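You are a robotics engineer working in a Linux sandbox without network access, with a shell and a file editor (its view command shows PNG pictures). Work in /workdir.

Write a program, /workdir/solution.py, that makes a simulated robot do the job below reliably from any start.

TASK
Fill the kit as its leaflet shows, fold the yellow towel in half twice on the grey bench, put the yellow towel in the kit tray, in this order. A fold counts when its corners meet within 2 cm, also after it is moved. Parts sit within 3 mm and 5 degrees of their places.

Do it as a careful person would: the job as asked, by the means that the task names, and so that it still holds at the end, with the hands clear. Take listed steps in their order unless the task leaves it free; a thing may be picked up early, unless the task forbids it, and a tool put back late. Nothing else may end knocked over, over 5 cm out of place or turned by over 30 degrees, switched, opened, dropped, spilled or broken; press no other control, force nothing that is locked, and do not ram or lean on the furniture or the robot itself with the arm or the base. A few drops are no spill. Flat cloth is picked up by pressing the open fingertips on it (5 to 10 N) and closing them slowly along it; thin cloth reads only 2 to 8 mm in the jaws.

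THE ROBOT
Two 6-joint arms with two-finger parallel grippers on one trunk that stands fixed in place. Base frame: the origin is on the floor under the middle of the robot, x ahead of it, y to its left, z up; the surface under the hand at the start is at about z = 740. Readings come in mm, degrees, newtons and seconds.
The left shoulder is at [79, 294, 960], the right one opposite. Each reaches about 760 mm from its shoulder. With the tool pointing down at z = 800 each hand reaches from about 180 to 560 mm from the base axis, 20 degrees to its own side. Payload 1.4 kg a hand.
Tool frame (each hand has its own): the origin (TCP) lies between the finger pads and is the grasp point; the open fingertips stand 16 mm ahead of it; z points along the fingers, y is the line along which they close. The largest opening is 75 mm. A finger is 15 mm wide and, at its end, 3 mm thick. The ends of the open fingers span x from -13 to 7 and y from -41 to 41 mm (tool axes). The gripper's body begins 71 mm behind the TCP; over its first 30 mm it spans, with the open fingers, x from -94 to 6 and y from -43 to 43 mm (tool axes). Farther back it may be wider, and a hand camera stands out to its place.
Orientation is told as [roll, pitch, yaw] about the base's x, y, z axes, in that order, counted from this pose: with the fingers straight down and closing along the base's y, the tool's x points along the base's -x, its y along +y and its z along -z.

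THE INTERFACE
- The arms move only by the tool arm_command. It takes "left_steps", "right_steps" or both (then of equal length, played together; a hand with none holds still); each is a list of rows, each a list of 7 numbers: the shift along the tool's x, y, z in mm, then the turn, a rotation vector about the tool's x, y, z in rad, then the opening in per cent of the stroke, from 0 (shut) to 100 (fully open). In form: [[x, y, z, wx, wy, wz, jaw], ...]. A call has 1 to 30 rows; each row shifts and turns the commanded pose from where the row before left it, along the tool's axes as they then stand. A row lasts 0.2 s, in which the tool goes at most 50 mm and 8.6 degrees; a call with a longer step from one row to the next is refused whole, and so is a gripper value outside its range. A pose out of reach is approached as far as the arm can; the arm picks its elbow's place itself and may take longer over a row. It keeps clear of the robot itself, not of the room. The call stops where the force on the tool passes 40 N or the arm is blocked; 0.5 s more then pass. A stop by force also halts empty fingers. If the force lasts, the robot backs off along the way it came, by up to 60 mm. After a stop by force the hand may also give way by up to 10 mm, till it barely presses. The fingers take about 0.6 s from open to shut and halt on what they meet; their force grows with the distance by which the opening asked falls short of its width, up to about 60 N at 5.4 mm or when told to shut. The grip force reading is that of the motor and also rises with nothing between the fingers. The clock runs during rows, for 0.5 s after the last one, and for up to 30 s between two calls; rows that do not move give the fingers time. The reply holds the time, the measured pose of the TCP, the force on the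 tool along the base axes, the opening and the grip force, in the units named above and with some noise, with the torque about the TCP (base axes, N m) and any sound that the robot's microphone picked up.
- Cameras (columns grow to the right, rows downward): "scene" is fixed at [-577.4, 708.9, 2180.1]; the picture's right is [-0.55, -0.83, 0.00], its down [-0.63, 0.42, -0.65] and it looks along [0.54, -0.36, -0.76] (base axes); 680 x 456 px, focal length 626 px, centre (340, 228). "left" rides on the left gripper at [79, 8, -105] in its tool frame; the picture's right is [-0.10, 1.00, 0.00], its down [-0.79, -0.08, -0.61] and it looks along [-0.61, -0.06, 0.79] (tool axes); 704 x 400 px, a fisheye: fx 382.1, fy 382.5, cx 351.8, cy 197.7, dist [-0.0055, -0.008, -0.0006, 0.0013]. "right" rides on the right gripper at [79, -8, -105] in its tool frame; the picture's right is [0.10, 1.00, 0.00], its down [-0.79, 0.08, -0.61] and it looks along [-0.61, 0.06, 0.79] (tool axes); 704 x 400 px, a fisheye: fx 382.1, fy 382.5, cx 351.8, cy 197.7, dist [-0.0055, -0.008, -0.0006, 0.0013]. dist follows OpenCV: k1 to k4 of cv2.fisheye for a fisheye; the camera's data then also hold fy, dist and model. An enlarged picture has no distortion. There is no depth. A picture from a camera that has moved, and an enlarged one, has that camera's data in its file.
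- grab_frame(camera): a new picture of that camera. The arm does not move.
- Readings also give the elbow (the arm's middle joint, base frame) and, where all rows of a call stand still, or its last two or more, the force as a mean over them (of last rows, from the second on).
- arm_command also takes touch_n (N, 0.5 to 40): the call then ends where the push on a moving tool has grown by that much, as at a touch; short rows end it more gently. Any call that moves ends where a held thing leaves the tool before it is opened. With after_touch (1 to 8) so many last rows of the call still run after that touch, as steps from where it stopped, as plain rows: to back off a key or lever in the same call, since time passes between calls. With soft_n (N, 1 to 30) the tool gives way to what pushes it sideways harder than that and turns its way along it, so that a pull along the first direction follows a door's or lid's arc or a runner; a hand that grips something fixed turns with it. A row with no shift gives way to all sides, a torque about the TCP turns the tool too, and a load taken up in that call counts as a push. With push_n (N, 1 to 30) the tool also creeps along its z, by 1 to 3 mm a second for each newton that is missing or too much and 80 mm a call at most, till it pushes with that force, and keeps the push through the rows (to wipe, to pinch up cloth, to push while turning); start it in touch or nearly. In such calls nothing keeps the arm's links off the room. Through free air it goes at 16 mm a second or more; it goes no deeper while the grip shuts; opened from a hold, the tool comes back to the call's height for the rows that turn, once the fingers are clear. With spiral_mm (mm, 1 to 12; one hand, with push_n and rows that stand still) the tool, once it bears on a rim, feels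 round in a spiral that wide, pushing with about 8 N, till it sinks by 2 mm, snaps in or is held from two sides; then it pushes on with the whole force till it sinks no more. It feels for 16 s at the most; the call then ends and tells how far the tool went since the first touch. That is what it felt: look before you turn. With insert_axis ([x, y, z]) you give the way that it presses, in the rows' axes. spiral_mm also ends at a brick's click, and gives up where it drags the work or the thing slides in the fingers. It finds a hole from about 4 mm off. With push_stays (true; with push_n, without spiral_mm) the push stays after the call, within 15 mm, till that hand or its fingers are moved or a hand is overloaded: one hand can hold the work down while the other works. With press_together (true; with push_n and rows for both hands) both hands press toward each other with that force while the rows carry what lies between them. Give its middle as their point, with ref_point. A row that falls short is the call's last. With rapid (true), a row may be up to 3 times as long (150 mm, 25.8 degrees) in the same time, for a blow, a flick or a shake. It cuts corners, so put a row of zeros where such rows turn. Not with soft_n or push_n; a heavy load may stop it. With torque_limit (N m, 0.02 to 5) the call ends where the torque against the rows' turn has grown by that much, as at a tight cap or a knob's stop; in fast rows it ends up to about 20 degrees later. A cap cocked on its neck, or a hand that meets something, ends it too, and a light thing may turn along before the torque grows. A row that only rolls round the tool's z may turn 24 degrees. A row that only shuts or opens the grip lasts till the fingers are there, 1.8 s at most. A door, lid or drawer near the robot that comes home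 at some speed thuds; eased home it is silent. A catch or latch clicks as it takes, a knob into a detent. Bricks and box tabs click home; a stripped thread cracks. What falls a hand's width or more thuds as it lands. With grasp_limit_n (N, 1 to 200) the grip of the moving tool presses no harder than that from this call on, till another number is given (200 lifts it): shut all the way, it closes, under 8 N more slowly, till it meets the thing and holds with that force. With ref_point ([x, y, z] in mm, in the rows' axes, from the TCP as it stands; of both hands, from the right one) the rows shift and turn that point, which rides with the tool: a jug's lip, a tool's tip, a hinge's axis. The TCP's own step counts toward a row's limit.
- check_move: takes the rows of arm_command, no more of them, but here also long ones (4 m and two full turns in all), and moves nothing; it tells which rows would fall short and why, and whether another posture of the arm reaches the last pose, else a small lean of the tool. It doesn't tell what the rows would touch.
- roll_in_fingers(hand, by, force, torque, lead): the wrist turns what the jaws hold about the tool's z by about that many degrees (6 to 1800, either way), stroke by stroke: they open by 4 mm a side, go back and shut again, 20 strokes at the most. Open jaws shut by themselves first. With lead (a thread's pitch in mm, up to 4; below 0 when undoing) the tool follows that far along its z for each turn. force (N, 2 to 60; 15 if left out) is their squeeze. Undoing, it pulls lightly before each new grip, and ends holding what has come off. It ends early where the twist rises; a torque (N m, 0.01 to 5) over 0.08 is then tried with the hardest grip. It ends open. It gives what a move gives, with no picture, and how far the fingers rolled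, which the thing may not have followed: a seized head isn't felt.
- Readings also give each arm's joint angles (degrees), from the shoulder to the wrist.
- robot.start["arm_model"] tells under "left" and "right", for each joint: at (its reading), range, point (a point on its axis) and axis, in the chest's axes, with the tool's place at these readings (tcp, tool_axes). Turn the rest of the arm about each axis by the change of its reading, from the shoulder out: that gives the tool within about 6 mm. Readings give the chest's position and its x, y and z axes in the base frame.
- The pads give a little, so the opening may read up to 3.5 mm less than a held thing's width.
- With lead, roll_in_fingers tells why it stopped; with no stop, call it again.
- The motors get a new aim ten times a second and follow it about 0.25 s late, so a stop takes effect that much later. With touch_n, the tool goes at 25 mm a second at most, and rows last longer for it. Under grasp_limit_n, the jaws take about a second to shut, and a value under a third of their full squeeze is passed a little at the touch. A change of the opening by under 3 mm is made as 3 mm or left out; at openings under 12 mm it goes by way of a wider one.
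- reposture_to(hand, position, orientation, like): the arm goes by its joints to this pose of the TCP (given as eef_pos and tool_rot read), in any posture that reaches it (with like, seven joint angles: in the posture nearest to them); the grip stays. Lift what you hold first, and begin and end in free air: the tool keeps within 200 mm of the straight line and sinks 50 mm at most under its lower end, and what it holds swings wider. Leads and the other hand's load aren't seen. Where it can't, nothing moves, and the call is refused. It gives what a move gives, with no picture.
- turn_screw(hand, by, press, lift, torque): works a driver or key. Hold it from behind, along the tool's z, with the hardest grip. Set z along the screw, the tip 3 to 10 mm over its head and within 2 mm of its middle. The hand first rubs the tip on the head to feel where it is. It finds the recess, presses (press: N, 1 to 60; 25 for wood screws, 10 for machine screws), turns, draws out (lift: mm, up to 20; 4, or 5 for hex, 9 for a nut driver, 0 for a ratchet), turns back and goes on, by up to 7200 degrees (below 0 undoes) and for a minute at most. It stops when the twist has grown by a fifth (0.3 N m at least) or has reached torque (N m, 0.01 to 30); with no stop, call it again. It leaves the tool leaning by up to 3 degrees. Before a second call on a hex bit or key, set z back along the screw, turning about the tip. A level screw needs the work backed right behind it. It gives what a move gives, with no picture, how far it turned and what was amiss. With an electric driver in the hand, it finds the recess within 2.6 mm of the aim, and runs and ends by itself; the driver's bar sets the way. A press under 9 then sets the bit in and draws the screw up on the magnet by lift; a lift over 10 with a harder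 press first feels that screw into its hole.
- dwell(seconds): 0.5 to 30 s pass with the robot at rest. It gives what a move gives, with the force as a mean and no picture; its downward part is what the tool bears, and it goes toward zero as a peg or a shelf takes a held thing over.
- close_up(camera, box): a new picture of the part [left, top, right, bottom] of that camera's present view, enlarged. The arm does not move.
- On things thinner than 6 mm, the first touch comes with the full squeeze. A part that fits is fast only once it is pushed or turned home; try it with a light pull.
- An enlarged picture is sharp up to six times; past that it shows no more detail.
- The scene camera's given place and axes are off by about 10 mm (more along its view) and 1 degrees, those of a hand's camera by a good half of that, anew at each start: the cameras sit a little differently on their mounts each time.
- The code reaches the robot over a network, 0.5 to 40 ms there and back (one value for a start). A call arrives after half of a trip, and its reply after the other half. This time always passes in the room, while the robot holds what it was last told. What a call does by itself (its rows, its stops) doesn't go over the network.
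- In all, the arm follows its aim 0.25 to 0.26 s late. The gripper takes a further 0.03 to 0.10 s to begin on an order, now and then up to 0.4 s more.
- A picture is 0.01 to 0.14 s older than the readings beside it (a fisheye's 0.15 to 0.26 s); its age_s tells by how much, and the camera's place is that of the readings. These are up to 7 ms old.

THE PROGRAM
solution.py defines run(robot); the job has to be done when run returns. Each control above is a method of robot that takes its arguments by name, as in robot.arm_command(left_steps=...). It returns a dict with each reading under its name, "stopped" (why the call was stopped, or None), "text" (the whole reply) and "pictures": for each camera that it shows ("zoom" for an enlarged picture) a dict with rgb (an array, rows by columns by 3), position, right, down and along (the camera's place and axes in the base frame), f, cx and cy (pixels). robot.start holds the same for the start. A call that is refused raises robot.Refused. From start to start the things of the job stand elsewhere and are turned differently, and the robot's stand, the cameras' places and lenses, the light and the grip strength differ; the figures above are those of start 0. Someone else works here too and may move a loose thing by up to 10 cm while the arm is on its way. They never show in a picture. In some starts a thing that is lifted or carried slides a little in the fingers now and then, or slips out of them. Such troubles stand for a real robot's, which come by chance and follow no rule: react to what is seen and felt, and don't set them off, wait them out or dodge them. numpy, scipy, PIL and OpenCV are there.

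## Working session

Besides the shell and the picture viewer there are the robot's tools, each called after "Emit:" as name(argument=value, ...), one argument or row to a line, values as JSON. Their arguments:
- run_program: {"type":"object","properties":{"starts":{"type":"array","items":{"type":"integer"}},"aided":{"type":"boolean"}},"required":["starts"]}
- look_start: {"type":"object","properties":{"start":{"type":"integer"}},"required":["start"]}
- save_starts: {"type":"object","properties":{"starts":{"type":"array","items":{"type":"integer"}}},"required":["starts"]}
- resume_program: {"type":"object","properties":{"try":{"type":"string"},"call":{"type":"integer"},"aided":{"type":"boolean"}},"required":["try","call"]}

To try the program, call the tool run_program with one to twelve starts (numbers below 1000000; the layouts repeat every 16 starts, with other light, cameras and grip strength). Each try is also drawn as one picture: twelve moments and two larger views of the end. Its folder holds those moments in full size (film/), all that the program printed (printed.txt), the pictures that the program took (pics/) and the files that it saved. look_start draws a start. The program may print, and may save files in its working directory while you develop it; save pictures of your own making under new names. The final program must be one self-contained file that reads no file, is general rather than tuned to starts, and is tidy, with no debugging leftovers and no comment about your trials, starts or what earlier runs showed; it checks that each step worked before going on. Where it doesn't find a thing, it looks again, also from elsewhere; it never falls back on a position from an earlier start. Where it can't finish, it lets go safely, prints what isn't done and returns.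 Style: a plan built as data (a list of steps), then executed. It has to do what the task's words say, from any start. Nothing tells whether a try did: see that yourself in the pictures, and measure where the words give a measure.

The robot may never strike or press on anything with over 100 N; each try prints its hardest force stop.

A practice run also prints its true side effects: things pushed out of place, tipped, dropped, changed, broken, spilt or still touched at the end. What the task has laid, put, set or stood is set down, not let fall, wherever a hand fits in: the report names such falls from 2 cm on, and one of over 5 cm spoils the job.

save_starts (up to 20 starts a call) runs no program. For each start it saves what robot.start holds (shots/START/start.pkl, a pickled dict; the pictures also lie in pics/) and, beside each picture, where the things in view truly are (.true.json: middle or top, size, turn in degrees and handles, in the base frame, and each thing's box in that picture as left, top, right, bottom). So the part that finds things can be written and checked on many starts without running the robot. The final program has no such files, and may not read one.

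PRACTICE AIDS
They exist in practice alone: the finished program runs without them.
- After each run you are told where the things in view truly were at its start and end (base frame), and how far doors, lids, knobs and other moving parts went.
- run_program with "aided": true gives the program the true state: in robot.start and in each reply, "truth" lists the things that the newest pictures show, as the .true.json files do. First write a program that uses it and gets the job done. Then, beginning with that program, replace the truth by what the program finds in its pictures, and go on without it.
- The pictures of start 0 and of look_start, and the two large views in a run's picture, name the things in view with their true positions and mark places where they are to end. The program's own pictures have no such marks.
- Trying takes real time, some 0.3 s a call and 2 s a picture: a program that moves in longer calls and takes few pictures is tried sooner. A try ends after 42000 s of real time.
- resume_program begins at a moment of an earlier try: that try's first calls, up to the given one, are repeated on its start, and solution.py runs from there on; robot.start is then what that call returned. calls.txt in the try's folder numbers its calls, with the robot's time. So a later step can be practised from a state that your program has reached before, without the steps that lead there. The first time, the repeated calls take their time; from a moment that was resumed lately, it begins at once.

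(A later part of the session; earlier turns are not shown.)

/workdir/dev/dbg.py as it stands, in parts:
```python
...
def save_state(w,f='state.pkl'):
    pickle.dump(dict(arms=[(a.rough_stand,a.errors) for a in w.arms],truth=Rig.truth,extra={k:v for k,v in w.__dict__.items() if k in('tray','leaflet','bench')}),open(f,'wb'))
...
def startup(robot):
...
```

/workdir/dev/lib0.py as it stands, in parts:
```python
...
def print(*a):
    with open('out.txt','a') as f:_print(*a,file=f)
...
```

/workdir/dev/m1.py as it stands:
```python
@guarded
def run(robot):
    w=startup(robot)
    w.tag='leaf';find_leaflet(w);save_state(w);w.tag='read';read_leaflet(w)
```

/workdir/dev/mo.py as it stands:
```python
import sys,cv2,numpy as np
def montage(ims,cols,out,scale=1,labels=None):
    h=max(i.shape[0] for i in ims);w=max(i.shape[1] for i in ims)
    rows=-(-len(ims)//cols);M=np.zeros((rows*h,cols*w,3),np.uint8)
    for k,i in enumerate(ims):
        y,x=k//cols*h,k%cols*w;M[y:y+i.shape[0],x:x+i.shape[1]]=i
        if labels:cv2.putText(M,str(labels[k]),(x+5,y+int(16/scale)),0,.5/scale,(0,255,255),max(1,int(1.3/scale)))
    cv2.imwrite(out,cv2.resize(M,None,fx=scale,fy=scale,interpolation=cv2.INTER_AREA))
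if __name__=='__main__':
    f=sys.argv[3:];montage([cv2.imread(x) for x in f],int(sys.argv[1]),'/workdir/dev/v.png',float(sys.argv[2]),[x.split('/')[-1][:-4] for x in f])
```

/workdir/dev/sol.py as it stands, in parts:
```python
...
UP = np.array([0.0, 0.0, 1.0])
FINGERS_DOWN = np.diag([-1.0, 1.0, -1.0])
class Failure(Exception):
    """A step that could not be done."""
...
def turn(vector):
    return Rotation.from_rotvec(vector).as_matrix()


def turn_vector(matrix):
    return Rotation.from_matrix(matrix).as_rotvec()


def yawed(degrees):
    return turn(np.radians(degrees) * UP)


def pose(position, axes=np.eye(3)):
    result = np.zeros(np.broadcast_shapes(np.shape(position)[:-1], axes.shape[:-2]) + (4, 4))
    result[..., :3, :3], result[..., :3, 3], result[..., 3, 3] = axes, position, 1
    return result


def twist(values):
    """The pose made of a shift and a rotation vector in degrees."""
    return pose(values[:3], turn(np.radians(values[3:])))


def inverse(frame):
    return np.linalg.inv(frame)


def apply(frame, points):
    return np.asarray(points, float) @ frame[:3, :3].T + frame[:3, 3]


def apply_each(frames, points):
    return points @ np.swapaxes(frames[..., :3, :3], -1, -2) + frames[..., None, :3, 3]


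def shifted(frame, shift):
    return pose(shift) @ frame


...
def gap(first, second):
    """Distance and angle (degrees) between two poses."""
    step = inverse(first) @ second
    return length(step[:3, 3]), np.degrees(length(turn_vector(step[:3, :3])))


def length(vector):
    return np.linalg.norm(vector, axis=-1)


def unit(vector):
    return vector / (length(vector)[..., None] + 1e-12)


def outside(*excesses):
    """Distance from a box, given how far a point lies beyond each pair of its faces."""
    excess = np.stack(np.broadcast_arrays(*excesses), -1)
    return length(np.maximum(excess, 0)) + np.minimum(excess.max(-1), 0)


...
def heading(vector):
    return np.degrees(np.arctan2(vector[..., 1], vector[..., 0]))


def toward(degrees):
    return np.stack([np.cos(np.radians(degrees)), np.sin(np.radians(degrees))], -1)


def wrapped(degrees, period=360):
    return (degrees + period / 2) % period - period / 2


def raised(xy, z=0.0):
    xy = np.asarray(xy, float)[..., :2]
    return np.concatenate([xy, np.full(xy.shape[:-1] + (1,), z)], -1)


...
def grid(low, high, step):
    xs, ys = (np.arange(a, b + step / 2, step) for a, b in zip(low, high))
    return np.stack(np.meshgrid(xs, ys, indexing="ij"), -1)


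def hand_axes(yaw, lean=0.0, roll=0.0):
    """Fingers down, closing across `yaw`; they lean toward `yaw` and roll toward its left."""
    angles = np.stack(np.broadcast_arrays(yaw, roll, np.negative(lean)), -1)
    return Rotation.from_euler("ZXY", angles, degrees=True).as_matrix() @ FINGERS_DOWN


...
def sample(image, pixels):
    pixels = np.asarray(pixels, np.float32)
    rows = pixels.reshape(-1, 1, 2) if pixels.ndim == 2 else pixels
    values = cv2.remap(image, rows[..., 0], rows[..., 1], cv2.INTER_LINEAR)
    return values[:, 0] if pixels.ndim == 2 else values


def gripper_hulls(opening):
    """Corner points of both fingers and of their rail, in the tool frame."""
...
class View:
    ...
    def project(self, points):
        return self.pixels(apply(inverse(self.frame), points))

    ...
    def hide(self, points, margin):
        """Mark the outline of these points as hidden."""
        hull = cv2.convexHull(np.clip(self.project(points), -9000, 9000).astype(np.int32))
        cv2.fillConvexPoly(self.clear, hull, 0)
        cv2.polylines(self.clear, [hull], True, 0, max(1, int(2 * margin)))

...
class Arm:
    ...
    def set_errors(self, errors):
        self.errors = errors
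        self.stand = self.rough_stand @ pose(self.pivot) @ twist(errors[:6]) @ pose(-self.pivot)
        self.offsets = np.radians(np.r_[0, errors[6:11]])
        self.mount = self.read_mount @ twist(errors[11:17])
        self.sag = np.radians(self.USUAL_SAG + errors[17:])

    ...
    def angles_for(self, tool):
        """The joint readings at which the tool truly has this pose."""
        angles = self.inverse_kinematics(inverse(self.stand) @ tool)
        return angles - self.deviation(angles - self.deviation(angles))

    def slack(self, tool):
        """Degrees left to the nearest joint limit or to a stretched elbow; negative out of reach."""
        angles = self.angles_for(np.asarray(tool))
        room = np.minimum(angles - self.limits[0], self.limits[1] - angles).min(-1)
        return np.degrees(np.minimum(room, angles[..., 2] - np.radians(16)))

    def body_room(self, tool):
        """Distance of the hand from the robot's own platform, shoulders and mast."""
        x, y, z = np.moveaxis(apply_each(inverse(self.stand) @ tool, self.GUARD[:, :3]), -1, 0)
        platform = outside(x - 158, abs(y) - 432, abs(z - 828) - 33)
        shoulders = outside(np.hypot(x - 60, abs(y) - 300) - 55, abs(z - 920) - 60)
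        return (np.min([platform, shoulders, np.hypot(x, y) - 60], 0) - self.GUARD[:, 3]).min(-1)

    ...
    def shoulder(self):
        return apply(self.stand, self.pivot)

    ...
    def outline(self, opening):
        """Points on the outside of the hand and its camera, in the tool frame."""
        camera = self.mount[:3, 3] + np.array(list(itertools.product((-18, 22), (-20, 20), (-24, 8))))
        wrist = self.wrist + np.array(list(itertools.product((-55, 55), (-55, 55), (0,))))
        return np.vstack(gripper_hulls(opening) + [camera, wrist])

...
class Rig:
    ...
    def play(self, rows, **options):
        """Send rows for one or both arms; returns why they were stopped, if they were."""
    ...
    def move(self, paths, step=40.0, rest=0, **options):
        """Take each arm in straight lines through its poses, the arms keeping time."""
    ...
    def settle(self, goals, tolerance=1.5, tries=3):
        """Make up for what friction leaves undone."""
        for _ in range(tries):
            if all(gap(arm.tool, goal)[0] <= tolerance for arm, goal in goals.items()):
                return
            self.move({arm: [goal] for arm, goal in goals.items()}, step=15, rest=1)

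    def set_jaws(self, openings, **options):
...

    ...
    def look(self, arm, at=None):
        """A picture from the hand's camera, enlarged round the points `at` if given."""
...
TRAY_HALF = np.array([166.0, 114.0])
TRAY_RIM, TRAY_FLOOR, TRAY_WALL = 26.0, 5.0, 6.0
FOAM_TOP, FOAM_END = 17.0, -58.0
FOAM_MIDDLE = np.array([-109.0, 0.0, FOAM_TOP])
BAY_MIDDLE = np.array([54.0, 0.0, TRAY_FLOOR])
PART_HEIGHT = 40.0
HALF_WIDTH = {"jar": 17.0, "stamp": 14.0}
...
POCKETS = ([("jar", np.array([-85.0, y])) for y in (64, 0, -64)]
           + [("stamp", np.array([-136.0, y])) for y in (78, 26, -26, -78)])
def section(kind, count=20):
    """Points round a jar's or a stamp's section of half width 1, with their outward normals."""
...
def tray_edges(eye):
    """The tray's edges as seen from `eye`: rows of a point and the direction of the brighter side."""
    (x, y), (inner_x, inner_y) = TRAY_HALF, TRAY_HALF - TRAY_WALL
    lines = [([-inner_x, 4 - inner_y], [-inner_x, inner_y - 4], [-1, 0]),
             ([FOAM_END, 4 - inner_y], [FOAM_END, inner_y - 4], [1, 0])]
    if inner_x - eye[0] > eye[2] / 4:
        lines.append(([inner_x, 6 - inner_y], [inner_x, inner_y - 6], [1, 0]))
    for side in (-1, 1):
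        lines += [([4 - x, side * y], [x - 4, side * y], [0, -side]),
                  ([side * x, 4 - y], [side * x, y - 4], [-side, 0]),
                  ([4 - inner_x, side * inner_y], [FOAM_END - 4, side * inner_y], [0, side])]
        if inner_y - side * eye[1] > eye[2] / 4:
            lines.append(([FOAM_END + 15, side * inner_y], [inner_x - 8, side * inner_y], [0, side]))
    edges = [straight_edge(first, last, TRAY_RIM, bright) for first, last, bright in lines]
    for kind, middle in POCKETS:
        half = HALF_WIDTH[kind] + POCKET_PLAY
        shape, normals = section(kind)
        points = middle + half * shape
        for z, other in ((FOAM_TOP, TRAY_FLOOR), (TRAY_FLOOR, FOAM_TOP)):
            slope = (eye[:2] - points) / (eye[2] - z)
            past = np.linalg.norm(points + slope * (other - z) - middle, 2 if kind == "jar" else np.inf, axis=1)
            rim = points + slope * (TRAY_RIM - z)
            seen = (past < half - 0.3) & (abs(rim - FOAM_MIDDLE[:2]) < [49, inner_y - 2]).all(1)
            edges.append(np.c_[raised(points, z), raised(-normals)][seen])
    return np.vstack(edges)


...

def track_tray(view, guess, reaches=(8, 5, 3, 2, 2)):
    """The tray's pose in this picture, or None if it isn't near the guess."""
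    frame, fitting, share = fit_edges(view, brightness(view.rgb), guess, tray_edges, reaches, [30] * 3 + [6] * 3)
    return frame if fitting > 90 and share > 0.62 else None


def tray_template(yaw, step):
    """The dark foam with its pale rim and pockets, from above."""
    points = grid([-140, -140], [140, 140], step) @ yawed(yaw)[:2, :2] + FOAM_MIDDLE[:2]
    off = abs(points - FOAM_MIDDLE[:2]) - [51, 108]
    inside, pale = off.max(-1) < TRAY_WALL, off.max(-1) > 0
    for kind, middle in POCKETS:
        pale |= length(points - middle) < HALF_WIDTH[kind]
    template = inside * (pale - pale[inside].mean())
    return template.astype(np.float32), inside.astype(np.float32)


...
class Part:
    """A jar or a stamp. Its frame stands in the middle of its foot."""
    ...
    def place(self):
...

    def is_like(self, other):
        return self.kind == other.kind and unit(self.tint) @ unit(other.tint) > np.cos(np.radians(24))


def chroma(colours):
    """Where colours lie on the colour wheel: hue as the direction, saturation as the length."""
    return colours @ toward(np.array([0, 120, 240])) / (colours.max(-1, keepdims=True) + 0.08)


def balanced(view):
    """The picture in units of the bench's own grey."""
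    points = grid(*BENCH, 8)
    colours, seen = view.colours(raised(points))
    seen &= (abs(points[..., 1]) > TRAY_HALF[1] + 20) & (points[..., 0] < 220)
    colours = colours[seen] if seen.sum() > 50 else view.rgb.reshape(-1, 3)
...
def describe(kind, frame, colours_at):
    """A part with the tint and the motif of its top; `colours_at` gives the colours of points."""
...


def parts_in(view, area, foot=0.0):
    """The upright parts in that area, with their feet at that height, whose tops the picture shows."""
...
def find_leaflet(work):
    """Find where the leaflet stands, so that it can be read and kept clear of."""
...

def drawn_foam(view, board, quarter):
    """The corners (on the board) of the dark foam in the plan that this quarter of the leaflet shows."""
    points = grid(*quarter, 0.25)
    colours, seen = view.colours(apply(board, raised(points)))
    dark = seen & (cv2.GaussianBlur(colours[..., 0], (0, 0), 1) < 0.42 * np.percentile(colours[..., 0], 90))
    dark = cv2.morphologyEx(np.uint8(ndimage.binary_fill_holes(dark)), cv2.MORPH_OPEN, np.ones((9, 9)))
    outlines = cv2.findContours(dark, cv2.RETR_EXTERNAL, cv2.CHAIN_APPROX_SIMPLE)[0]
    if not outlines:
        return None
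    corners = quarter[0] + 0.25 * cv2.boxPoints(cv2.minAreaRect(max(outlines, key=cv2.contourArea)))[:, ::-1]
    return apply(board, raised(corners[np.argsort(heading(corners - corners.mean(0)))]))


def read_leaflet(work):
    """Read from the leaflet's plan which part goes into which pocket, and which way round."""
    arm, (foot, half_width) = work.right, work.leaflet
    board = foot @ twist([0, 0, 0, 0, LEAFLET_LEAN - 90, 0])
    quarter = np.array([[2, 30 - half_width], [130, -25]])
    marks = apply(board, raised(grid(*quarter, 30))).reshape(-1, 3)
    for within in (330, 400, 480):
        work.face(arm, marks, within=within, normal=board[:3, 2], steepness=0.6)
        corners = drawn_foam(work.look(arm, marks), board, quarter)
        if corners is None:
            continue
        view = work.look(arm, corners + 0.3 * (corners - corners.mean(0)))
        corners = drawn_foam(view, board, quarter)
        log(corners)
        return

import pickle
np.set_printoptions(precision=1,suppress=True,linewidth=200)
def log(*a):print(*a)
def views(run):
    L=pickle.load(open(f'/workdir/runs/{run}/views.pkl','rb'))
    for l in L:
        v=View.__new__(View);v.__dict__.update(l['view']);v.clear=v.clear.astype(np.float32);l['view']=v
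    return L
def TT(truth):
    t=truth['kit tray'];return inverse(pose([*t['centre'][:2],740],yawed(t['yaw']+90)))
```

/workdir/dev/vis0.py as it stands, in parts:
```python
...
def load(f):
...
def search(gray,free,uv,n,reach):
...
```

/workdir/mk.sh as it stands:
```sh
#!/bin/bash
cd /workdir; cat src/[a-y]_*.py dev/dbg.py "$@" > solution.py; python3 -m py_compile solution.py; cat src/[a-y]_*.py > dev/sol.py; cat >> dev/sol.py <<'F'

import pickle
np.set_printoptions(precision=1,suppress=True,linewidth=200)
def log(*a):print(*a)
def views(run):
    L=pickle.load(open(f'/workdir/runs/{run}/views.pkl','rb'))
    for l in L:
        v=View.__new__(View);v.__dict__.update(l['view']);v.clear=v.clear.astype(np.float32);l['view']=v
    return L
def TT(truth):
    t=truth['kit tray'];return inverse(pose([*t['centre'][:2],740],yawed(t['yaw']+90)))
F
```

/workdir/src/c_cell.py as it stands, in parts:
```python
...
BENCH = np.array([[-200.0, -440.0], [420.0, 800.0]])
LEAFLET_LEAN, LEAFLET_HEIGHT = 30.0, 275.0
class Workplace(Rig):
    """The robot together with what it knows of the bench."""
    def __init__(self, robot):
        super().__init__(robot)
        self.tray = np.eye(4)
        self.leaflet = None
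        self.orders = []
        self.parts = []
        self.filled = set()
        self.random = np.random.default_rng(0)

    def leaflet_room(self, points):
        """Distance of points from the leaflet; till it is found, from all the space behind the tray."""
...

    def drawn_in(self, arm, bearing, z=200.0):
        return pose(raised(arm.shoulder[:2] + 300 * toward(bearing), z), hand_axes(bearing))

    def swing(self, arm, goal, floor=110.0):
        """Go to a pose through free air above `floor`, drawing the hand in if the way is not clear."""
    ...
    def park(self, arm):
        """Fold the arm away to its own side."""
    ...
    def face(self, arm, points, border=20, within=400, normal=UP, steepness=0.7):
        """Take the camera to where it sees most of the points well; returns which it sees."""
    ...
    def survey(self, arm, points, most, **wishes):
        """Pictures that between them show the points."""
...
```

```bash
cd /workdir && cat > vt.sh <<'E'
#!/bin/bash
# vt.sh Nruns tagregex cols scale [slice]
cd /workdir/dev; python3 -c "
from sol import *
from mo import montage
import os,re
ims=[];lab=[]
R=sorted(os.listdir('../runs'));a='$1'
for r in (R[-int(a):] if a.isdigit() else [x for x in R if re.search(a,x)]):
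  V=[v for v in views(r) if re.search('$2',v['tag'])][${5:-:}];ims+=[cv2.resize(v['view'].rgb[...,::-1],None,fx=min(1,400/v['view'].rgb.shape[0],704/v['view'].rgb.shape[1]),fy=min(1,400/v['view'].rgb.shape[0],704/v['view'].rgb.shape[1]),interpolation=cv2.INTER_AREA) for v in V];lab+=[f\"{r[9:]} {v['n']} {v['tag']}\" for v in V]
montage(ims,${3:-4},'v.png',${4:-.55},lab)"
E
chmod +x vt.sh; for d in $(ls -d runs/* | tail -2); do echo $d; cat $d/out.txt; done; ./vt.sh 2 read 2 1
```

```text
runs/035_start12
[27 51s] cal left [1.  1.2 0.7 0.7 0.7 1.6 1.2 0.6 1.1 0.6]
[52 94s] cal right [0.7 1.3 1.1 0.5 1.6 0.9 1.1 1.4 1.4 1. ]
[59 104s] [[ 237.6 -191.2   16.7]
 [ 253.6 -192.9   44.6]
 [ 260.8 -124.5   44.6]
 [ 244.8 -122.8   16.7]]
runs/035_start7
[27 49s] cal left [1.1 1.3 1.3 0.7 0.9 0.8 1.2 1.3 0.8 1.6]
[52 95s] cal right [0.8 1.2 1.  0.3 0.7 0.9 1.3 0.8 0.6 1.2]
[57 101s] [[273.6  14.7  12.3]
 [289.9  16.4  40.7]
 [282.6  85.5  40.7]
 [266.4  83.8  12.3]]
```

View /workdir/dev/v.png

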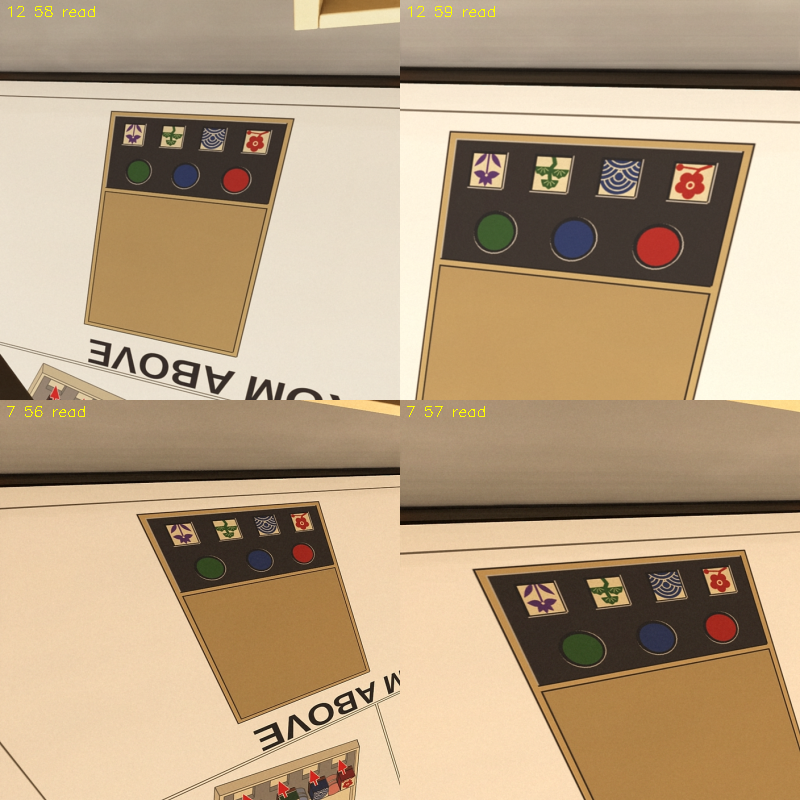

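```bash
cd /workdir && python3 - <<'E'
s=open('src/e_leaflet.py').read()
a=s.index("def drawn_foam(")
s=s[:a]+'''def drawn_foam(view, board, quarter):
    """The corners of the dark foam in the plan that this quarter of the leaflet shows."""
    colours, seen = view.colours(apply(board, raised(grid(*quarter, 0.25))))
    dark = seen & (colours[..., 1] < 0.4 * np.percentile(colours[..., 1], 90))
    dark = cv2.morphologyEx(np.uint8(dark), cv2.MORPH_OPEN, np.ones((6, 6)))
    outlines = cv2.findContours(dark, cv2.RETR_EXTERNAL, cv2.CHAIN_APPROX_SIMPLE)[0]
    if not outlines:
        return None
    corners = quarter[0] + 0.25 * cv2.boxPoints(cv2.minAreaRect(max(outlines, key=cv2.contourArea)))[:, ::-1]
    return apply(board, raised(corners[np.argsort(heading(corners - corners.mean(0)))]))


def drawn_parts(view, corners):
    """The parts that the plan shows in the pockets, with their frames in the tray."""
    foam = FOAM_MIDDLE[:2] + np.array([[-1, -1], [1, -1], [1, 1], [-1, 1]]) * FOAM_HALF
    to_leaflet = np.linalg.lstsq(raised(foam, 1), corners, rcond=None)[0]
    image = np.float32(1.6 * view.rgb / np.percentile(view.rgb, 90, (0, 1)))
    return [describe(kind, pose(raised(middle, TRAY_FLOOR)),
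                     lambda points: sample(image, view.project(raised(points, 1) @ to_leaflet)))
            for kind, middle in POCKETS]


def read_leaflet(work):
    """Read from the leaflet's plan which part goes into which pocket, and which way round."""
    arm, (foot, half_width) = work.right, work.leaflet
    board = foot @ twist([0, 0, 0, 0, LEAFLET_LEAN - 90, 0])
    quarter = np.array([[6, 30 - half_width], [130, -25]])
    marks = apply(board, raised(grid(*quarter, 30))).reshape(-1, 3)
    for within in (330, 400, 480):
        work.face(arm, marks, within=within, normal=board[:3, 2], steepness=0.6)
        corners = drawn_foam(work.look(arm, marks), board, quarter)
        if corners is None:
            continue
        view = work.look(arm, corners + 0.3 * (corners - corners.mean(0)))
        orders = drawn_parts(view, corners)
        log([(o.kind, round(heading(o.tint)), round(length(o.tint), 2)) for o in orders])
        distinct = not any(first.is_like(second) for first, second in itertools.combinations(orders, 2))
        if distinct and all(length(order.tint) > 0.15 for order in orders):
            work.orders = orders
            return
    raise Failure("the leaflet could not be read")
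'''
open('src/e_leaflet.py','w').write(s)
s=open('src/b_tray.py').read()
s=s.replace("FOAM_MIDDLE = np.array([-109.0, 0.0, FOAM_TOP])","FOAM_MIDDLE, FOAM_HALF = np.array([-109.0, 0.0, FOAM_TOP]), np.array([51.0, 108.0])").replace("- [51, 108]","- FOAM_HALF").replace("< [49, inner_y - 2]","< FOAM_HALF - 2")
s=s.replace('''def track_tray(view, guess, reaches=(8, 5, 3, 2, 2)):''','''def track_tray(view, guess, reaches=(8, 5, 3, 2, 2), freedom=(30, 30, 30, 6, 6, 6)):''').replace("reaches, [30] * 3 + [6] * 3)","reaches, freedom)\n    view.dbg = (fitting, round(share, 2))")
open('src/b_tray.py','w').write(s)
s=open('src/c_cell.py').read()
s=s.replace("self.parts = []","self.parts = {}")
open('src/c_cell.py','w').write(s)
s=open('src/d_parts.py').read()
s=s.replace('''np.cos(np.radians(24))
''','''np.cos(np.radians(24))

    def turned_like(self, model):
        """This part with its frame turned so that its motif lies in it as the model's does."""
        mine, theirs = (cv2.GaussianBlur(part.motif, (0, 0), 1.2) for part in (self, model))
        fits = [cv2.matchTemplate(np.rot90(mine, -k).copy(), theirs[5:-5, 5:-5], cv2.TM_CCOEFF_NORMED).max()
                for k in range(4)]
        quarters = int(np.argmax(fits)) if self.kind == "stamp" else 0
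        part = Part(self.kind, self.tint, self.frame @ pose([0, 0, 0], yawed(90 * quarters)),
                    np.rot90(self.motif, -quarters))
        part.dbg = (np.round(np.sort(fits)[::-1][:2] * 100), self.dbg[1])
        return part
''')
s+='''

def body_points(kind, frame, margin=0.0):
    """Points round a part's foot and top."""
    shape = section("jar", 12)[0] if kind == "jar" else toward(np.arange(45, 360, 90)) * np.sqrt(2)
    return apply(frame, np.vstack([raised(shape * (HALF_WIDTH[kind] + margin), z) for z in (0, PART_HEIGHT)]))


def notice_parts(work, view, area):
    """Note the loose parts that the picture shows in that area; returns their orders."""
    noticed = []
    for part in parts_in(view, np.clip(area, *BENCH)):
        top = apply(part.frame, PART_HEIGHT * UP)
        alike = [order for order in work.orders if order.is_like(part)]
        if alike and work.leaflet_room(top) > 10 and work.tray_room(top * [1, 1, 0]) > 8:
            order = max(alike, key=lambda order: unit(order.tint) @ part.tint)
            if order not in noticed and order not in work.filled and unit(view.eye - top)[2] > 0.5:
                work.parts[order] = part.turned_like(order)
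                noticed.append(order)
    return noticed


def find_parts(work, orders=None):
    """Look for the parts beside the tray, then all over the bench, till all of them are seen."""
    missing = set(work.orders if orders is None else orders)
    beside = np.array([BENCH[0] + 30, [290, -140]])
    for area, within in ((beside, 420), (beside, 330), (BENCH + [[30, 30], [-130, -500]], 450)):
        points = raised(grid(*area, 35), PART_HEIGHT).reshape(-1, 3)
        points = points[(work.leaflet_room(points) > 20) & (work.tray_room(points) > 20)]
        for view in work.survey(work.right, points, 5, border=40, within=within, steepness=0.65):
            missing -= set(notice_parts(work, view, area + [[-50], [50]]))
            if not missing:
                return
    raise Failure(f"{len(missing)} of the kit's parts could not be found")
'''
open('src/d_parts.py','w').write(s)
s=open('src/c_cell.py').read()
s=s.replace('''    def drawn_in(''','''    def tray_room(self, points):
        x, y, z = np.moveaxis(apply(inverse(self.tray), points), -1, 0)
        return outside(abs(x) - TRAY_HALF[0], abs(y) - TRAY_HALF[1], z - TRAY_RIM)

    def drawn_in(''')
open('src/c_cell.py','w').write(s)
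E
cat > src/f_kit.py <<'E'


# ---------------------------------------------------------------- filling the kit

GRIP_HEIGHT, CARRY_HEIGHT = 36.0, 54.0
JAW_SPARE = 18.0


def hand_points(arm, opening):
    """The hand's outline, with further points all along the fingers."""
    shares = np.array([0.1, 0.2, 0.35, 0.5, 0.75])[:, None, None]
    fingers = [hull[:4] + shares * (hull[4:] - hull[:4]) for hull in gripper_hulls(opening)[:2]]
    return np.vstack([arm.outline(opening), *fingers[0], *fingers[1]])


def parts_room(work, points, but):
    """Distance of points from all parts but one."""
    frames = {order: part.frame for order, part in work.parts.items()}
    frames.update({order: work.tray @ order.frame for order in work.filled})
    room = np.full(points.shape[:-1], 500.0)
    for order in set(frames) - {but}:
        x, y, z = np.moveaxis(apply(inverse(frames[order]), points), -1, 0)
        across = [np.hypot(x, y)] if order.kind == "jar" else [abs(x), abs(y)]
        room = np.minimum(room, outside(*np.subtract(across, HALF_WIDTH[order.kind]), z - PART_HEIGHT))
    return room


def hand_merit(work, order, tools, opening, in_tray=False):
    """How freely the hand can come down to each pose and rise again; negative where it cannot."""
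    arm = work.right
    above = shifted(tools, CARRY_HEIGHT * UP)
    merit = np.min([arm.slack(tools) - 1.5, arm.slack(above) - 1.5,
                    arm.body_room(tools) - 6, arm.body_room(above) - 6], 0)
    points = apply_each(tools[merit > 0], hand_points(arm, opening))
    rooms = [points[..., 2] - 8, work.leaflet_room(points) - 6, parts_room(work, points, order) - 3,
             work.tray_room(points) + (6 if in_tray else -3)]
    merit[merit > 0] = np.minimum(merit[merit > 0], np.min(rooms, (0, 2), initial=8))
    return merit


def grips(work, order, askew):
    """Ways to take a part: the hand's poses, how the part then sits in it, and their merits."""
    part = work.parts[order]
    yaws = np.arange(0, 360, 10) if order.kind == "jar" else np.add.outer(np.arange(0, 360, 90), askew)
    yaw, lean, roll = (axis.ravel() for axis in np.meshgrid(yaws, np.arange(-24, 53, 4), np.arange(-12, 13, 4)))
    tools = part.frame @ pose(GRIP_HEIGHT * UP, hand_axes(yaw, lean, roll))
    slew = wrapped(yaw, 90) * (order.kind == "stamp")
    holds = inverse(pose(GRIP_HEIGHT * UP, hand_axes(yaw - slew, lean)))
    merit = hand_merit(work, order, tools, 2 * HALF_WIDTH[order.kind] + JAW_SPARE)
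    fit = merit > 0
    return tools[fit], holds[fit], (merit - 0.1 * abs(lean) - 0.5 * abs(roll) - 0.3 * abs(slew))[fit]


def seats(work, order):
    """The poses in which a part may sit in its pocket."""
    yaws = np.arange(0, 360, 15) if order.kind == "jar" else np.zeros(1)
    return order.frame @ pose([0, 0, 0], turn(np.radians(yaws)[:, None] * UP))


def resting_places(work, order):
    """Free places on the bench, within easy reach, where a part can be set down and taken anew."""
    arm = work.right
    points = raised(grid(*BENCH + [[50, 50], [0, -700]], 20), 15).reshape(-1, 3)
    room = np.min([parts_room(work, points, order), work.tray_room(points), work.leaflet_room(points)], 0)
    ease = np.minimum(room, 70) - 0.3 * abs(length(points[:, :2] - arm.shoulder[:2]) - 370)
    chosen = raised(points[room > 40][np.argsort(-ease[room > 40])[:12]])
    return np.array([pose(place, yawed(yaw)) for place in chosen for yaw in range(0, 360, 30)]).reshape(-1, 4, 4)


def plan_transfer(work, order, direct):
    """The best grip and goal that take a part to its pocket, or else to a resting place; or None."""
    tools, holds, merits = grips(work, order, [0] if direct else np.arange(-40, 41, 10))
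    goals = seats(work, order) if direct else resting_places(work, order)
    for k in np.argsort(-merits)[:60]:
        ends = (work.tray @ goals if direct else goals) @ inverse(holds[k])
        merit = hand_merit(work, order, ends, 2 * HALF_WIDTH[order.kind] + 8, direct)
        if merit.max(initial=0) > 0:
            comfort = np.minimum(work.right.slack(ends), 20) / 10 - abs(heading(goals[:, :3, 0])) / 100
            return tools[k], holds[k], goals[np.argmax((merit + comfort + 9) * (merit > 0))]
    return None
E
cat > dev/t7.py <<'E'
from sol import *
import json,sys,time
class Rb:pass
for s in range(16):
    if s==2:continue
    rb=Rb();rb.start=pickle.load(open(f'../shots/{s}/start.pkl','rb'));w=Workplace(rb)
    t={}
    for c in('scene','left','right'):t.update({x['name']:x for x in json.load(open(f'../shots/{s}/pics/000_{c}.true.json'))['things'] if 'centre' in x})
    T=TT(t)
    for a in w.arms:a.rough_stand=T;a.set_errors(a.errors)
    w.leaflet=(pose([250,150,0]),215)
    if 'kit leaflet' in t:w.leaflet=(pose(raised(apply(T,t['kit leaflet']['centre'])),yawed(t['kit leaflet']['yaw']+90))@pose([-90,0,0]),215)
    N=['red ink jar','blue ink jar','green ink jar','red plum stamp','blue wave stamp','green pine stamp','purple iris stamp']
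    w.orders=[Part(k,n,pose(raised(m,5)),0) for (k,m),n in zip(POCKETS,N)]
    w.parts={o:Part(o.kind,0,pose(raised(apply(T,t[o.tint]['centre'])),yawed(t[o.tint]['yaw']+90)),0) for o in w.orders if o.tint in t}
    out=[];t0=time.time()
    for it in range(20):
        pend=[o for o in w.parts if o not in w.filled]
        if not pend:break
        pend=sorted([o for o in pend if o.kind==pend[0].kind],key=lambda o:length(w.parts[o].place-w.right.shoulder[:2]))
        for direct,o in itertools.product((True,False),pend):
            p=plan_transfer(w,o,direct)
            if p:break
        if not p:out.append('STUCK '+str([(o.tint,round(length(w.parts[o].place-w.right.shoulder[:2]))) for o in pend]));break
        e=Rotation.from_matrix(p[0][:3,:3]@FINGERS_DOWN).as_euler('ZXY',degrees=True).round().astype(int);e2=Rotation.from_matrix((p[2]@inverse(p[1]))[:3,:3]@FINGERS_DOWN).as_euler('ZXY',degrees=True)[0]
        out.append(f"{o.tint[0]}{o.kind[0]}{'' if direct else '*'}({e[0]},{-e[2]},{e[1]}>{e2:.0f})")
        if direct:w.filled.add(o)
        else:w.parts[o].frame=p[2]
    print(s,len(w.parts),*out,f'{time.time()-t0:.1f}s')
E
./mk.sh dev/m1.py; cd dev; python3 t7.py
```

```text
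0 7 bj(-71,0,0>140) rj(77,0,0>150) gj(87,0,0>-60) ps(-33,0,0>90) rs(96,0,0>-0) bs(-103,0,0>-0) gs(127,-16,-4>-0) 0.9s
1 7 rj(57,0,0>30) gj(16,0,0>140) bj(100,0,0>115) ps(-98,0,0>90) bs(-24,0,0>90) gs(31,0,0>-0) rs(113,0,0>90) 0.9s
3 7 bj(65,0,0>-70) gj(-114,-16,0>-0) rj(105,-16,0>-20) ps(-67,0,0>-0) bs(70,0,0>90) gs(-26,0,0>-0) rs(-27,0,0>90) 0.6s
4 7 bj(-94,0,0>-30) rj(-107,0,0>-20) gj(-94,0,0>120) ps(-7,-4,4>90) rs(61,0,0>-0) gs(-77,0,0>-0) bs(44,0,0>90) 0.8s
5 7 bj(26,0,0>-50) rj(111,0,0>60) gj(-25,0,0>-70) gs(-54,0,0>90) bs(-24,0,0>-0) rs(-97,0,0>-0) ps(97,0,0>90) 0.9s
6 7 bj(27,0,0>-80) rj(76,0,0>-15) gj(87,0,0>-70) rs(69,-4,-4>-90) ps(-13,0,0>90) gs(-94,0,0>-0) bs(108,-12,0>90) 0.8s
7 7 gj(95,0,0>-70) bj(96,0,0>-60) rj(4,52,0>15) ps(108,4,0>90) rs(-26,0,0>90) bs(125,-4,0>90) gs(117,-16,-12>-0) 0.6s
8 7 rj(50,0,0>160) bj(-103,0,0>-20) gj(85,0,0>-60) ps(32,0,0>-0) gs(73,0,0>90) bs(-36,8,0>90) rs*(76,0,0>-90) rs(90,0,0>90) 1.3s
9 7 gj(-22,0,0>-70) rj(102,0,0>100) bj(-17,0,0>120) bs(-76,4,0>90) ps(75,0,0>-0) rs(38,0,0>90) gs(-46,0,0>90) 1.0s
10 7 bj(-127,0,0>130) rj(-51,0,0>40) gj(-26,40,0>95) rs(62,0,0>-0) ps(57,0,0>-90) gs(-115,0,0>-90) bs(-19,20,0>-0) 0.7s
11 7 rj(-71,0,0>110) gj(-15,0,0>30) bj(0,36,0>100) gs(95,0,0>-0) ps(-103,0,0>90) rs(6,12,0>90) bs(129,-16,-4>-0) 0.7s
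12 7 rj(112,0,0>145) bj(-10,0,0>-30) gj(42,0,0>-50) bs(-62,0,0>-0) gs(100,0,0>-0) ps(-20,0,0>-90) rs(-55,4,0>-0) 0.9s
13 7 gj(48,0,0>-30) bj(-9,0,0>-55) rj(110,0,0>-20) bs(101,0,0>-0) ps(36,0,0>-0) gs*(-31,44,4>-90) gs(0,0,0>-0) rs*(7,48,12>-0) rs(0,0,0>-0) 1.2s
14 7 gj(26,0,0>-65) bj(114,0,0>-10) rj(111,0,0>-25) ps(109,0,0>-0) gs(-33,0,0>-0) rs(110,-16,0>-0) bs*(-3,48,0>-0) bs(0,0,0>-0) 1.2s
15 7 bj(57,0,0>-60) gj(-10,0,0>-75) rj(97,0,0>-60) bs(-83,0,0>90) ps(-96,0,0>-90) rs(11,24,0>-0) gs(51,52,-8>90) 0.9s
```

```bash
cd /workdir && python3 - <<'E'
s=open('src/f_kit.py').read()
s=s.replace("comfort = np.minimum(work.right.slack(ends), 20) / 10 - abs(heading(goals[:, :3, 0])) / 100",
"turns = abs(work.right.angles_for(ends)[:, 5]) + abs(heading(goals[:, :3, 0])) / 100").replace("(merit + comfort + 9)","(merit - turns + 9)")
s+='''

def holding(arm, order):
    return arm.width > 2 * HALF_WIDTH[order.kind] - 6


def take(work, order, tool):
    """Look at the part from just above, and lift it if it still stands where the grip expects it."""
    arm, expected = work.right, work.parts[order]
    arm.jaw = 2 * HALF_WIDTH[order.kind] + JAW_SPARE
    work.swing(arm, shifted(tool, 38 * UP), GRIP_HEIGHT + CARRY_HEIGHT)
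    work.tag = 'hover'
    if order not in notice_parts(work, work.look(arm), expected.place + [[-130], [130]]):
        log('not seen')
        find_parts(work, [order])
        return False
    distance, angle = gap(expected.frame, work.parts[order].frame)
    log('take', order.kind, round(heading(order.tint)), expected.place, round(distance, 1), round(angle), work.parts[order].dbg)
    if distance > 8 or angle > 10:
        return False
    tool = work.parts[order].frame @ inverse(expected.frame) @ tool
    work.move({arm: [shifted(tool, 24 * UP), tool]}, step=12, rest=1)
    work.settle({arm: tool}, 2.5, 2)
    work.set_jaws({arm: 0}, grasp_limit_n=40)
    log('gripped', arm.width, (inverse(tool) @ arm.tool)[:3, 3])
    work.move({arm: [shifted(tool, CARRY_HEIGHT * UP)]}, step=18)
    return holding(arm, order)


def see_tray(work, view, held=None):
    """The tray's pose in this picture, with the parts in it and the one held left out."""
    for order in work.filled:
        view.hide(body_points(order.kind, work.tray @ order.frame, 2), 2)
    if held is not None:
        view.hide(held, 2)
    return track_tray(view, work.tray, (12, 8, 5, 3, 2, 2), (10, 10, 3, 1, 1, 3))


def insert(work, order, hold, seat):
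    arm, tray = work.right, work.tray
    work.swing(arm, shifted(tray @ seat @ inverse(hold), (CARRY_HEIGHT - 5) * UP), GRIP_HEIGHT + CARRY_HEIGHT)
    work.tag = 'held'
    for clearance in (22, 15):
        view = work.look(arm)
        VIEWS[-1].update(hold=hold, kind=order.kind)
        seen = see_tray(work, view, body_points(order.kind, arm.tool @ hold, 3))
        log('tray', view.dbg, None if seen is None else (apply(seen, seat[:3, 3]) - seat[:3, 3], np.degrees(turn_vector(seen[:3, :3]))))
        tray = tray if seen is None else seen
        goal = tray @ seat @ inverse(hold)
        work.move({arm: [shifted(goal, clearance * UP)]}, step=12, rest=1)
    def off():
        return (inverse(tray @ seat) @ arm.tool @ hold)[:3, 3]
    for _ in range(4):
        for _ in range(5):
            log('  off', off())
            if length(off()[:2]) < 0.7 and off()[2] > 12.5:
                break
            work.move({arm: [shifted(goal, 15 * UP)]}, step=6, rest=1)
        work.move({arm: [shifted(goal, 7 * UP)]}, step=3, rest=1)
        log('  down', off(), work.last['right_ft_force'])
        if off()[2] < 10:
            break
    else:
        work.play({arm: [[0] * 7] * 3}, push_n=8, spiral_mm=4)
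        log('  spiral', off(), work.last['text'][:300])
    work.move({arm: [goal]}, step=3, rest=1)
    log('  home', off(), work.last['right_ft_force'])
    work.set_jaws({arm: arm.width + 9})
    work.move({arm: [shifted(goal, 45 * UP)]}, step=12, rest=1)
    work.tag = 'done'
    work.look(arm)
    work.filled.add(order)
    del work.parts[order]


def set_down(work, order, hold, place):
    arm = work.right
    goal = place @ inverse(hold)
    work.swing(arm, shifted(goal, 12 * UP), GRIP_HEIGHT + CARRY_HEIGHT)
    work.move({arm: [shifted(goal, -1.5 * UP)]}, step=4, rest=1)
    work.set_jaws({arm: 2 * HALF_WIDTH[order.kind] + JAW_SPARE})
    work.move({arm: [shifted(goal, 45 * UP)]}, step=15, rest=2)
    work.parts[order].frame = place
    work.tag = 'rest'
    notice_parts(work, work.look(arm), place[:2, 3] + [[-80], [80]])


def fill_pockets(work, kind):
    for _ in range(20):
        pending = [order for order in work.parts if order.kind == kind]
        if not pending:
            return
        pending.sort(key=lambda order: length(work.parts[order].place - work.right.shoulder[:2]))
        for direct, order in itertools.product((True, False), pending):
            transfer = plan_transfer(work, order, direct)
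            if transfer:
                break
        else:
            raise Failure(f"no {kind} that is left can be reached")
        tool, hold, goal = transfer
        if take(work, order, tool):
            (insert if direct else set_down)(work, order, hold, goal)
    raise Failure(f"not every {kind} went into its pocket")
'''
open('src/f_kit.py','w').write(s)
E
cat > dev/m1.py <<'E'
@guarded
def run(robot):
    w=startup(robot)
    w.tag='leaf';find_leaflet(w);save_state(w);w.tag='read';read_leaflet(w);w.tag='parts';find_parts(w)
    fill_pockets(w,'jar');fill_pockets(w,'stamp');w.park(w.right)
E
./mk.sh dev/m1.py
```

```text
(no output)
```

Emit:
run_program(
  starts=[12],
  aided=true,
)

```text
start 12: the program ran to its end; ended at 242 s after 154 calls; force stops 0; side effects: none; picture: runs/036_start12/film.png
truly, at the start (base frame, mm): red plum stamp middle [544.0, -384.0, 760.0], turned -145.0 degrees; blue wave stamp middle [236.0, -366.0, 760.0], turned -152.0 degrees; green pine stamp middle [437.0, -390.0, 760.0], turned 10.0 degrees; purple iris stamp middle [486.0, -334.0, 760.0], turned -20.0 degrees; red ink jar middle [313.0, -261.0, 760.0], turned 162.0 degrees; blue ink jar middle [334.0, -370.0, 760.0], turned -70.0 degrees; green ink jar middle [480.0, -277.0, 760.0], turned 2.0 degrees; yellow towel middle [368.0, 324.0, 759.0], its own corners [[394.0, 341.0, 741.0], [380.0, 239.0, 746.0], [397.0, 271.0, 793.0], [275.0, 432.0, 741.0]], 26% lying open; grey bench top [535.0, 80.0, 740.0], turned 90.0 degrees; kit tray top [449.0, -105.0, 745.0], turned 90.0 degrees; kit tray middle [395.0, -105.0, 753.0], turned -90.0 degrees
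truly, at the end (base frame, mm): red plum stamp middle [258.0, -26.0, 765.0], turned -90.0 degrees; blue wave stamp middle [259.0, -78.0, 765.0], turned -90.0 degrees; green pine stamp middle [259.0, -130.0, 765.0], turned -90.0 degrees; purple iris stamp middle [260.0, -184.0, 765.0], turned -90.0 degrees; red ink jar middle [307.0, -45.0, 770.0], turned -78.0 degrees; blue ink jar middle [309.0, -104.0, 765.0], turned 65.0 degrees; green ink jar middle [309.0, -169.0, 765.0], turned -5.0 degrees; yellow towel middle [368.0, 324.0, 759.0], its own corners [[394.0, 341.0, 741.0], [380.0, 239.0, 746.0], [397.0, 271.0, 793.0], [275.0, 432.0, 741.0]], 26% lying open; grey bench top [535.0, 80.0, 740.0], turned 90.0 degrees; kit tray top [449.0, -105.0, 745.0], turned 90.0 degrees
```

```bash
cd /workdir && for d in $(ls -d runs/* | tail -1); do echo $d; cat $d/out.txt | sed 's/array//g;s/np.float64//g'; done; ./vt.sh 1 'hover|held|done' 4 .55
```

```text
runs/036_start12
[7 11s] [('jar', 2, (0.68)), ('jar', -130, (0.43)), ('jar', 108, (0.35)), ('stamp', 3, (0.66)), ('stamp', -129, (0.37)), ('stamp', 92, (0.31)), ('stamp', -73, (0.3))]
[14 27s] take jar 2 [ -82.7 -156.7] 1.5 2 (([24.,  7.], dtype=float32), 38)
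[16 30s] gripped 32.8 [ 1.  -1.3  1.6]
[19 38s] tray (199, (0.97)) (([-0.1,  0.8,  0.3]), ([-0.1,  0.1,  0.1]))
[21 40s] tray (151, (0.98)) (([0.1, 0.6, 0.1]), ([-0. ,  0.1,  0. ]))
[22 42s]   off [ 0.3  0.2 14.2]
[23 43s]   down [ 0.8 -0.2  9.4] [-0.1, -0.4, 1.8]
[24 45s]   home [ 0.9 -0.2  8.9] [-0.6, 0.5, 5.7]
[29 52s] not seen
[33 60s] not seen
[37 69s] not seen
[41 77s] not seen
[46 87s] take jar -130 [ -61.1 -265. ] 2.0 5 (([16.,  8.], dtype=float32), 38)
[48 89s] gripped 33.0 [-0.3 -0.8 -0.5]
[51 97s] tray (213, (0.97)) (([0.1, 0.6, 0.2]), ([-0.1,  0. ,  0.1]))
[53 99s] tray (212, (0.97)) (([0.1, 0.7, 0.6]), ([ 0. , -0. ,  0.1]))
[54 100s]   off [-0.3 -0.1 15.4]
[55 101s]   down [-0.5  0.1  8.9] [-0.7, -0.5, 0.9]
[56 103s]   home [ 0.3  0.1 -1.5] [-0.8, -0.4, 0.1]
[61 109s] take jar 108 [  86.  -171.5] 96.2 6 (([31., 27.], dtype=float32), 36)
[63 113s] take jar 108 [   9.5 -230. ] 1.1 3 (([34., 13.], dtype=float32), 33)
[67 116s] gripped 33.2 [-0.6  0.2  0.3]
[70 120s] tray (174, (0.98)) (([0.6, 0.1, 0.8]), ([-0.1, -0.1, -0. ]))
[72 122s] tray (171, (0.96)) (([-0.6, -0.1, -0.2]), ([-0.1,  0.3, -0. ]))
[73 123s]   off [-0.3 -1.5 15.1]
[74 124s]   off [-0.6 -0.5 14.9]
[75 125s]   off [ 0.9  1.4 14.8]
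[76 126s]   off [ 0.1  0.9 14.5]
[77 127s]   off [-0.8  0.1 14.9]
[79 129s]   down [1.1 1.2 8.3] [0.4, -0.5, -0.4]
[80 130s]   home [ 0.8 -0.3  0.3] [0.2, 0.3, -0.6]
[85 136s] take stamp -129 [-159.8 -261.5] 2.5 0 (([97., 54.], dtype=float32), 29)
[87 138s] gripped 27.2 [ 1.2 -1.1 -0.1]
[90 143s] tray (213, (1.0)) (([0.2, 0.3, 0.3]), ([ 0.1, -0. ,  0. ]))
[92 145s] tray (205, (0.99)) (([0.1, 0.4, 0.1]), ([ 0.1, -0. ,  0.1]))
[93 146s]   off [ 0.4  0.7 14.8]
[94 147s]   off [-0.7 -1.  14.3]
[95 148s]   off [-0.  -0.1 14.3]
[96 149s]   down [0.4 0.5 8. ] [1.0, 0.0, -0.8]
[97 151s]   home [0.3 0.1 0.5] [-0.1, 0.2, 0.2]
[102 157s] take stamp 92 [  43.1 -286.8] 1.8 1 (([99., 63.], dtype=float32), 37)
[104 159s] gripped 27.2 [0.  1.8 2. ]
[107 166s] tray (187, (0.99)) (([0.3, 0.5, 0.3]), ([ 0. , -0.1,  0.1]))
[109 168s] tray (176, (0.98)) (([ 0.1,  0.5, -0. ]), ([0.1, 0.1, 0.1]))
[110 169s]   off [-0.9 -0.4 14. ]
[111 170s]   off [-1.3  0.1 14.2]
[112 171s]   off [-0.2  0.4 15.1]
[113 172s]   down [2.  1.3 9.3] [0.3, -0.3, -1.1]
[114 174s]   home [1.  1.9 7.5] [1.1, -0.8, 10.8]
[119 180s] take stamp -73 [  91.6 -228.3] 2.8 0 (([97., 30.], dtype=float32), 39)
[122 183s] gripped 27.4 [ 1.7 -0.3  3.5]
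[125 189s] tray (114, (0.99)) (([ 0.2,  0.2, -0.2]), ([ 0.2, -0.2,  0.1]))
[127 190s] tray (96, (1.0)) (([ 0.1, -0.3, -0.3]), ([ 0.1, -0.2,  0.1]))
[128 191s]   off [-0.9 -0.6 14. ]
[129 192s]   off [-1.2  0.2 14.2]
[130 193s]   off [ 0.2 -0.5 14.8]
[131 194s]   down [1.2 1.  8.1] [-0.7, -0.1, 0.8]
[132 196s]   home [0.4 0.4 1.4] [-0.1, -0.2, -0.6]
[137 201s] take stamp 3 [ 149.9 -279.8] 2.6 0 (([98., 78.], dtype=float32), 30)
[141 204s] gripped 27.4 [ 1.3 -2.4  3.1]
[144 210s] tray (145, (1.0)) (([ 0.8,  0.6, -0.6]), ([-0.3, -0. , -0.1]))
[146 212s] tray (129, (0.99)) (([ 0.5,  0.5, -0.5]), ([-0.1, -0. ,  0. ]))
[147 213s]   off [-0.6 -1.3 14. ]
[148 214s]   off [-0.4  0.1 14.1]
[149 215s]   down [0.5 2.4 8.8] [-0.2, -0.3, -0.4]
[150 217s]   home [-1.3 -1.  -2. ] [-0.4, -0.5, 0.1]
```

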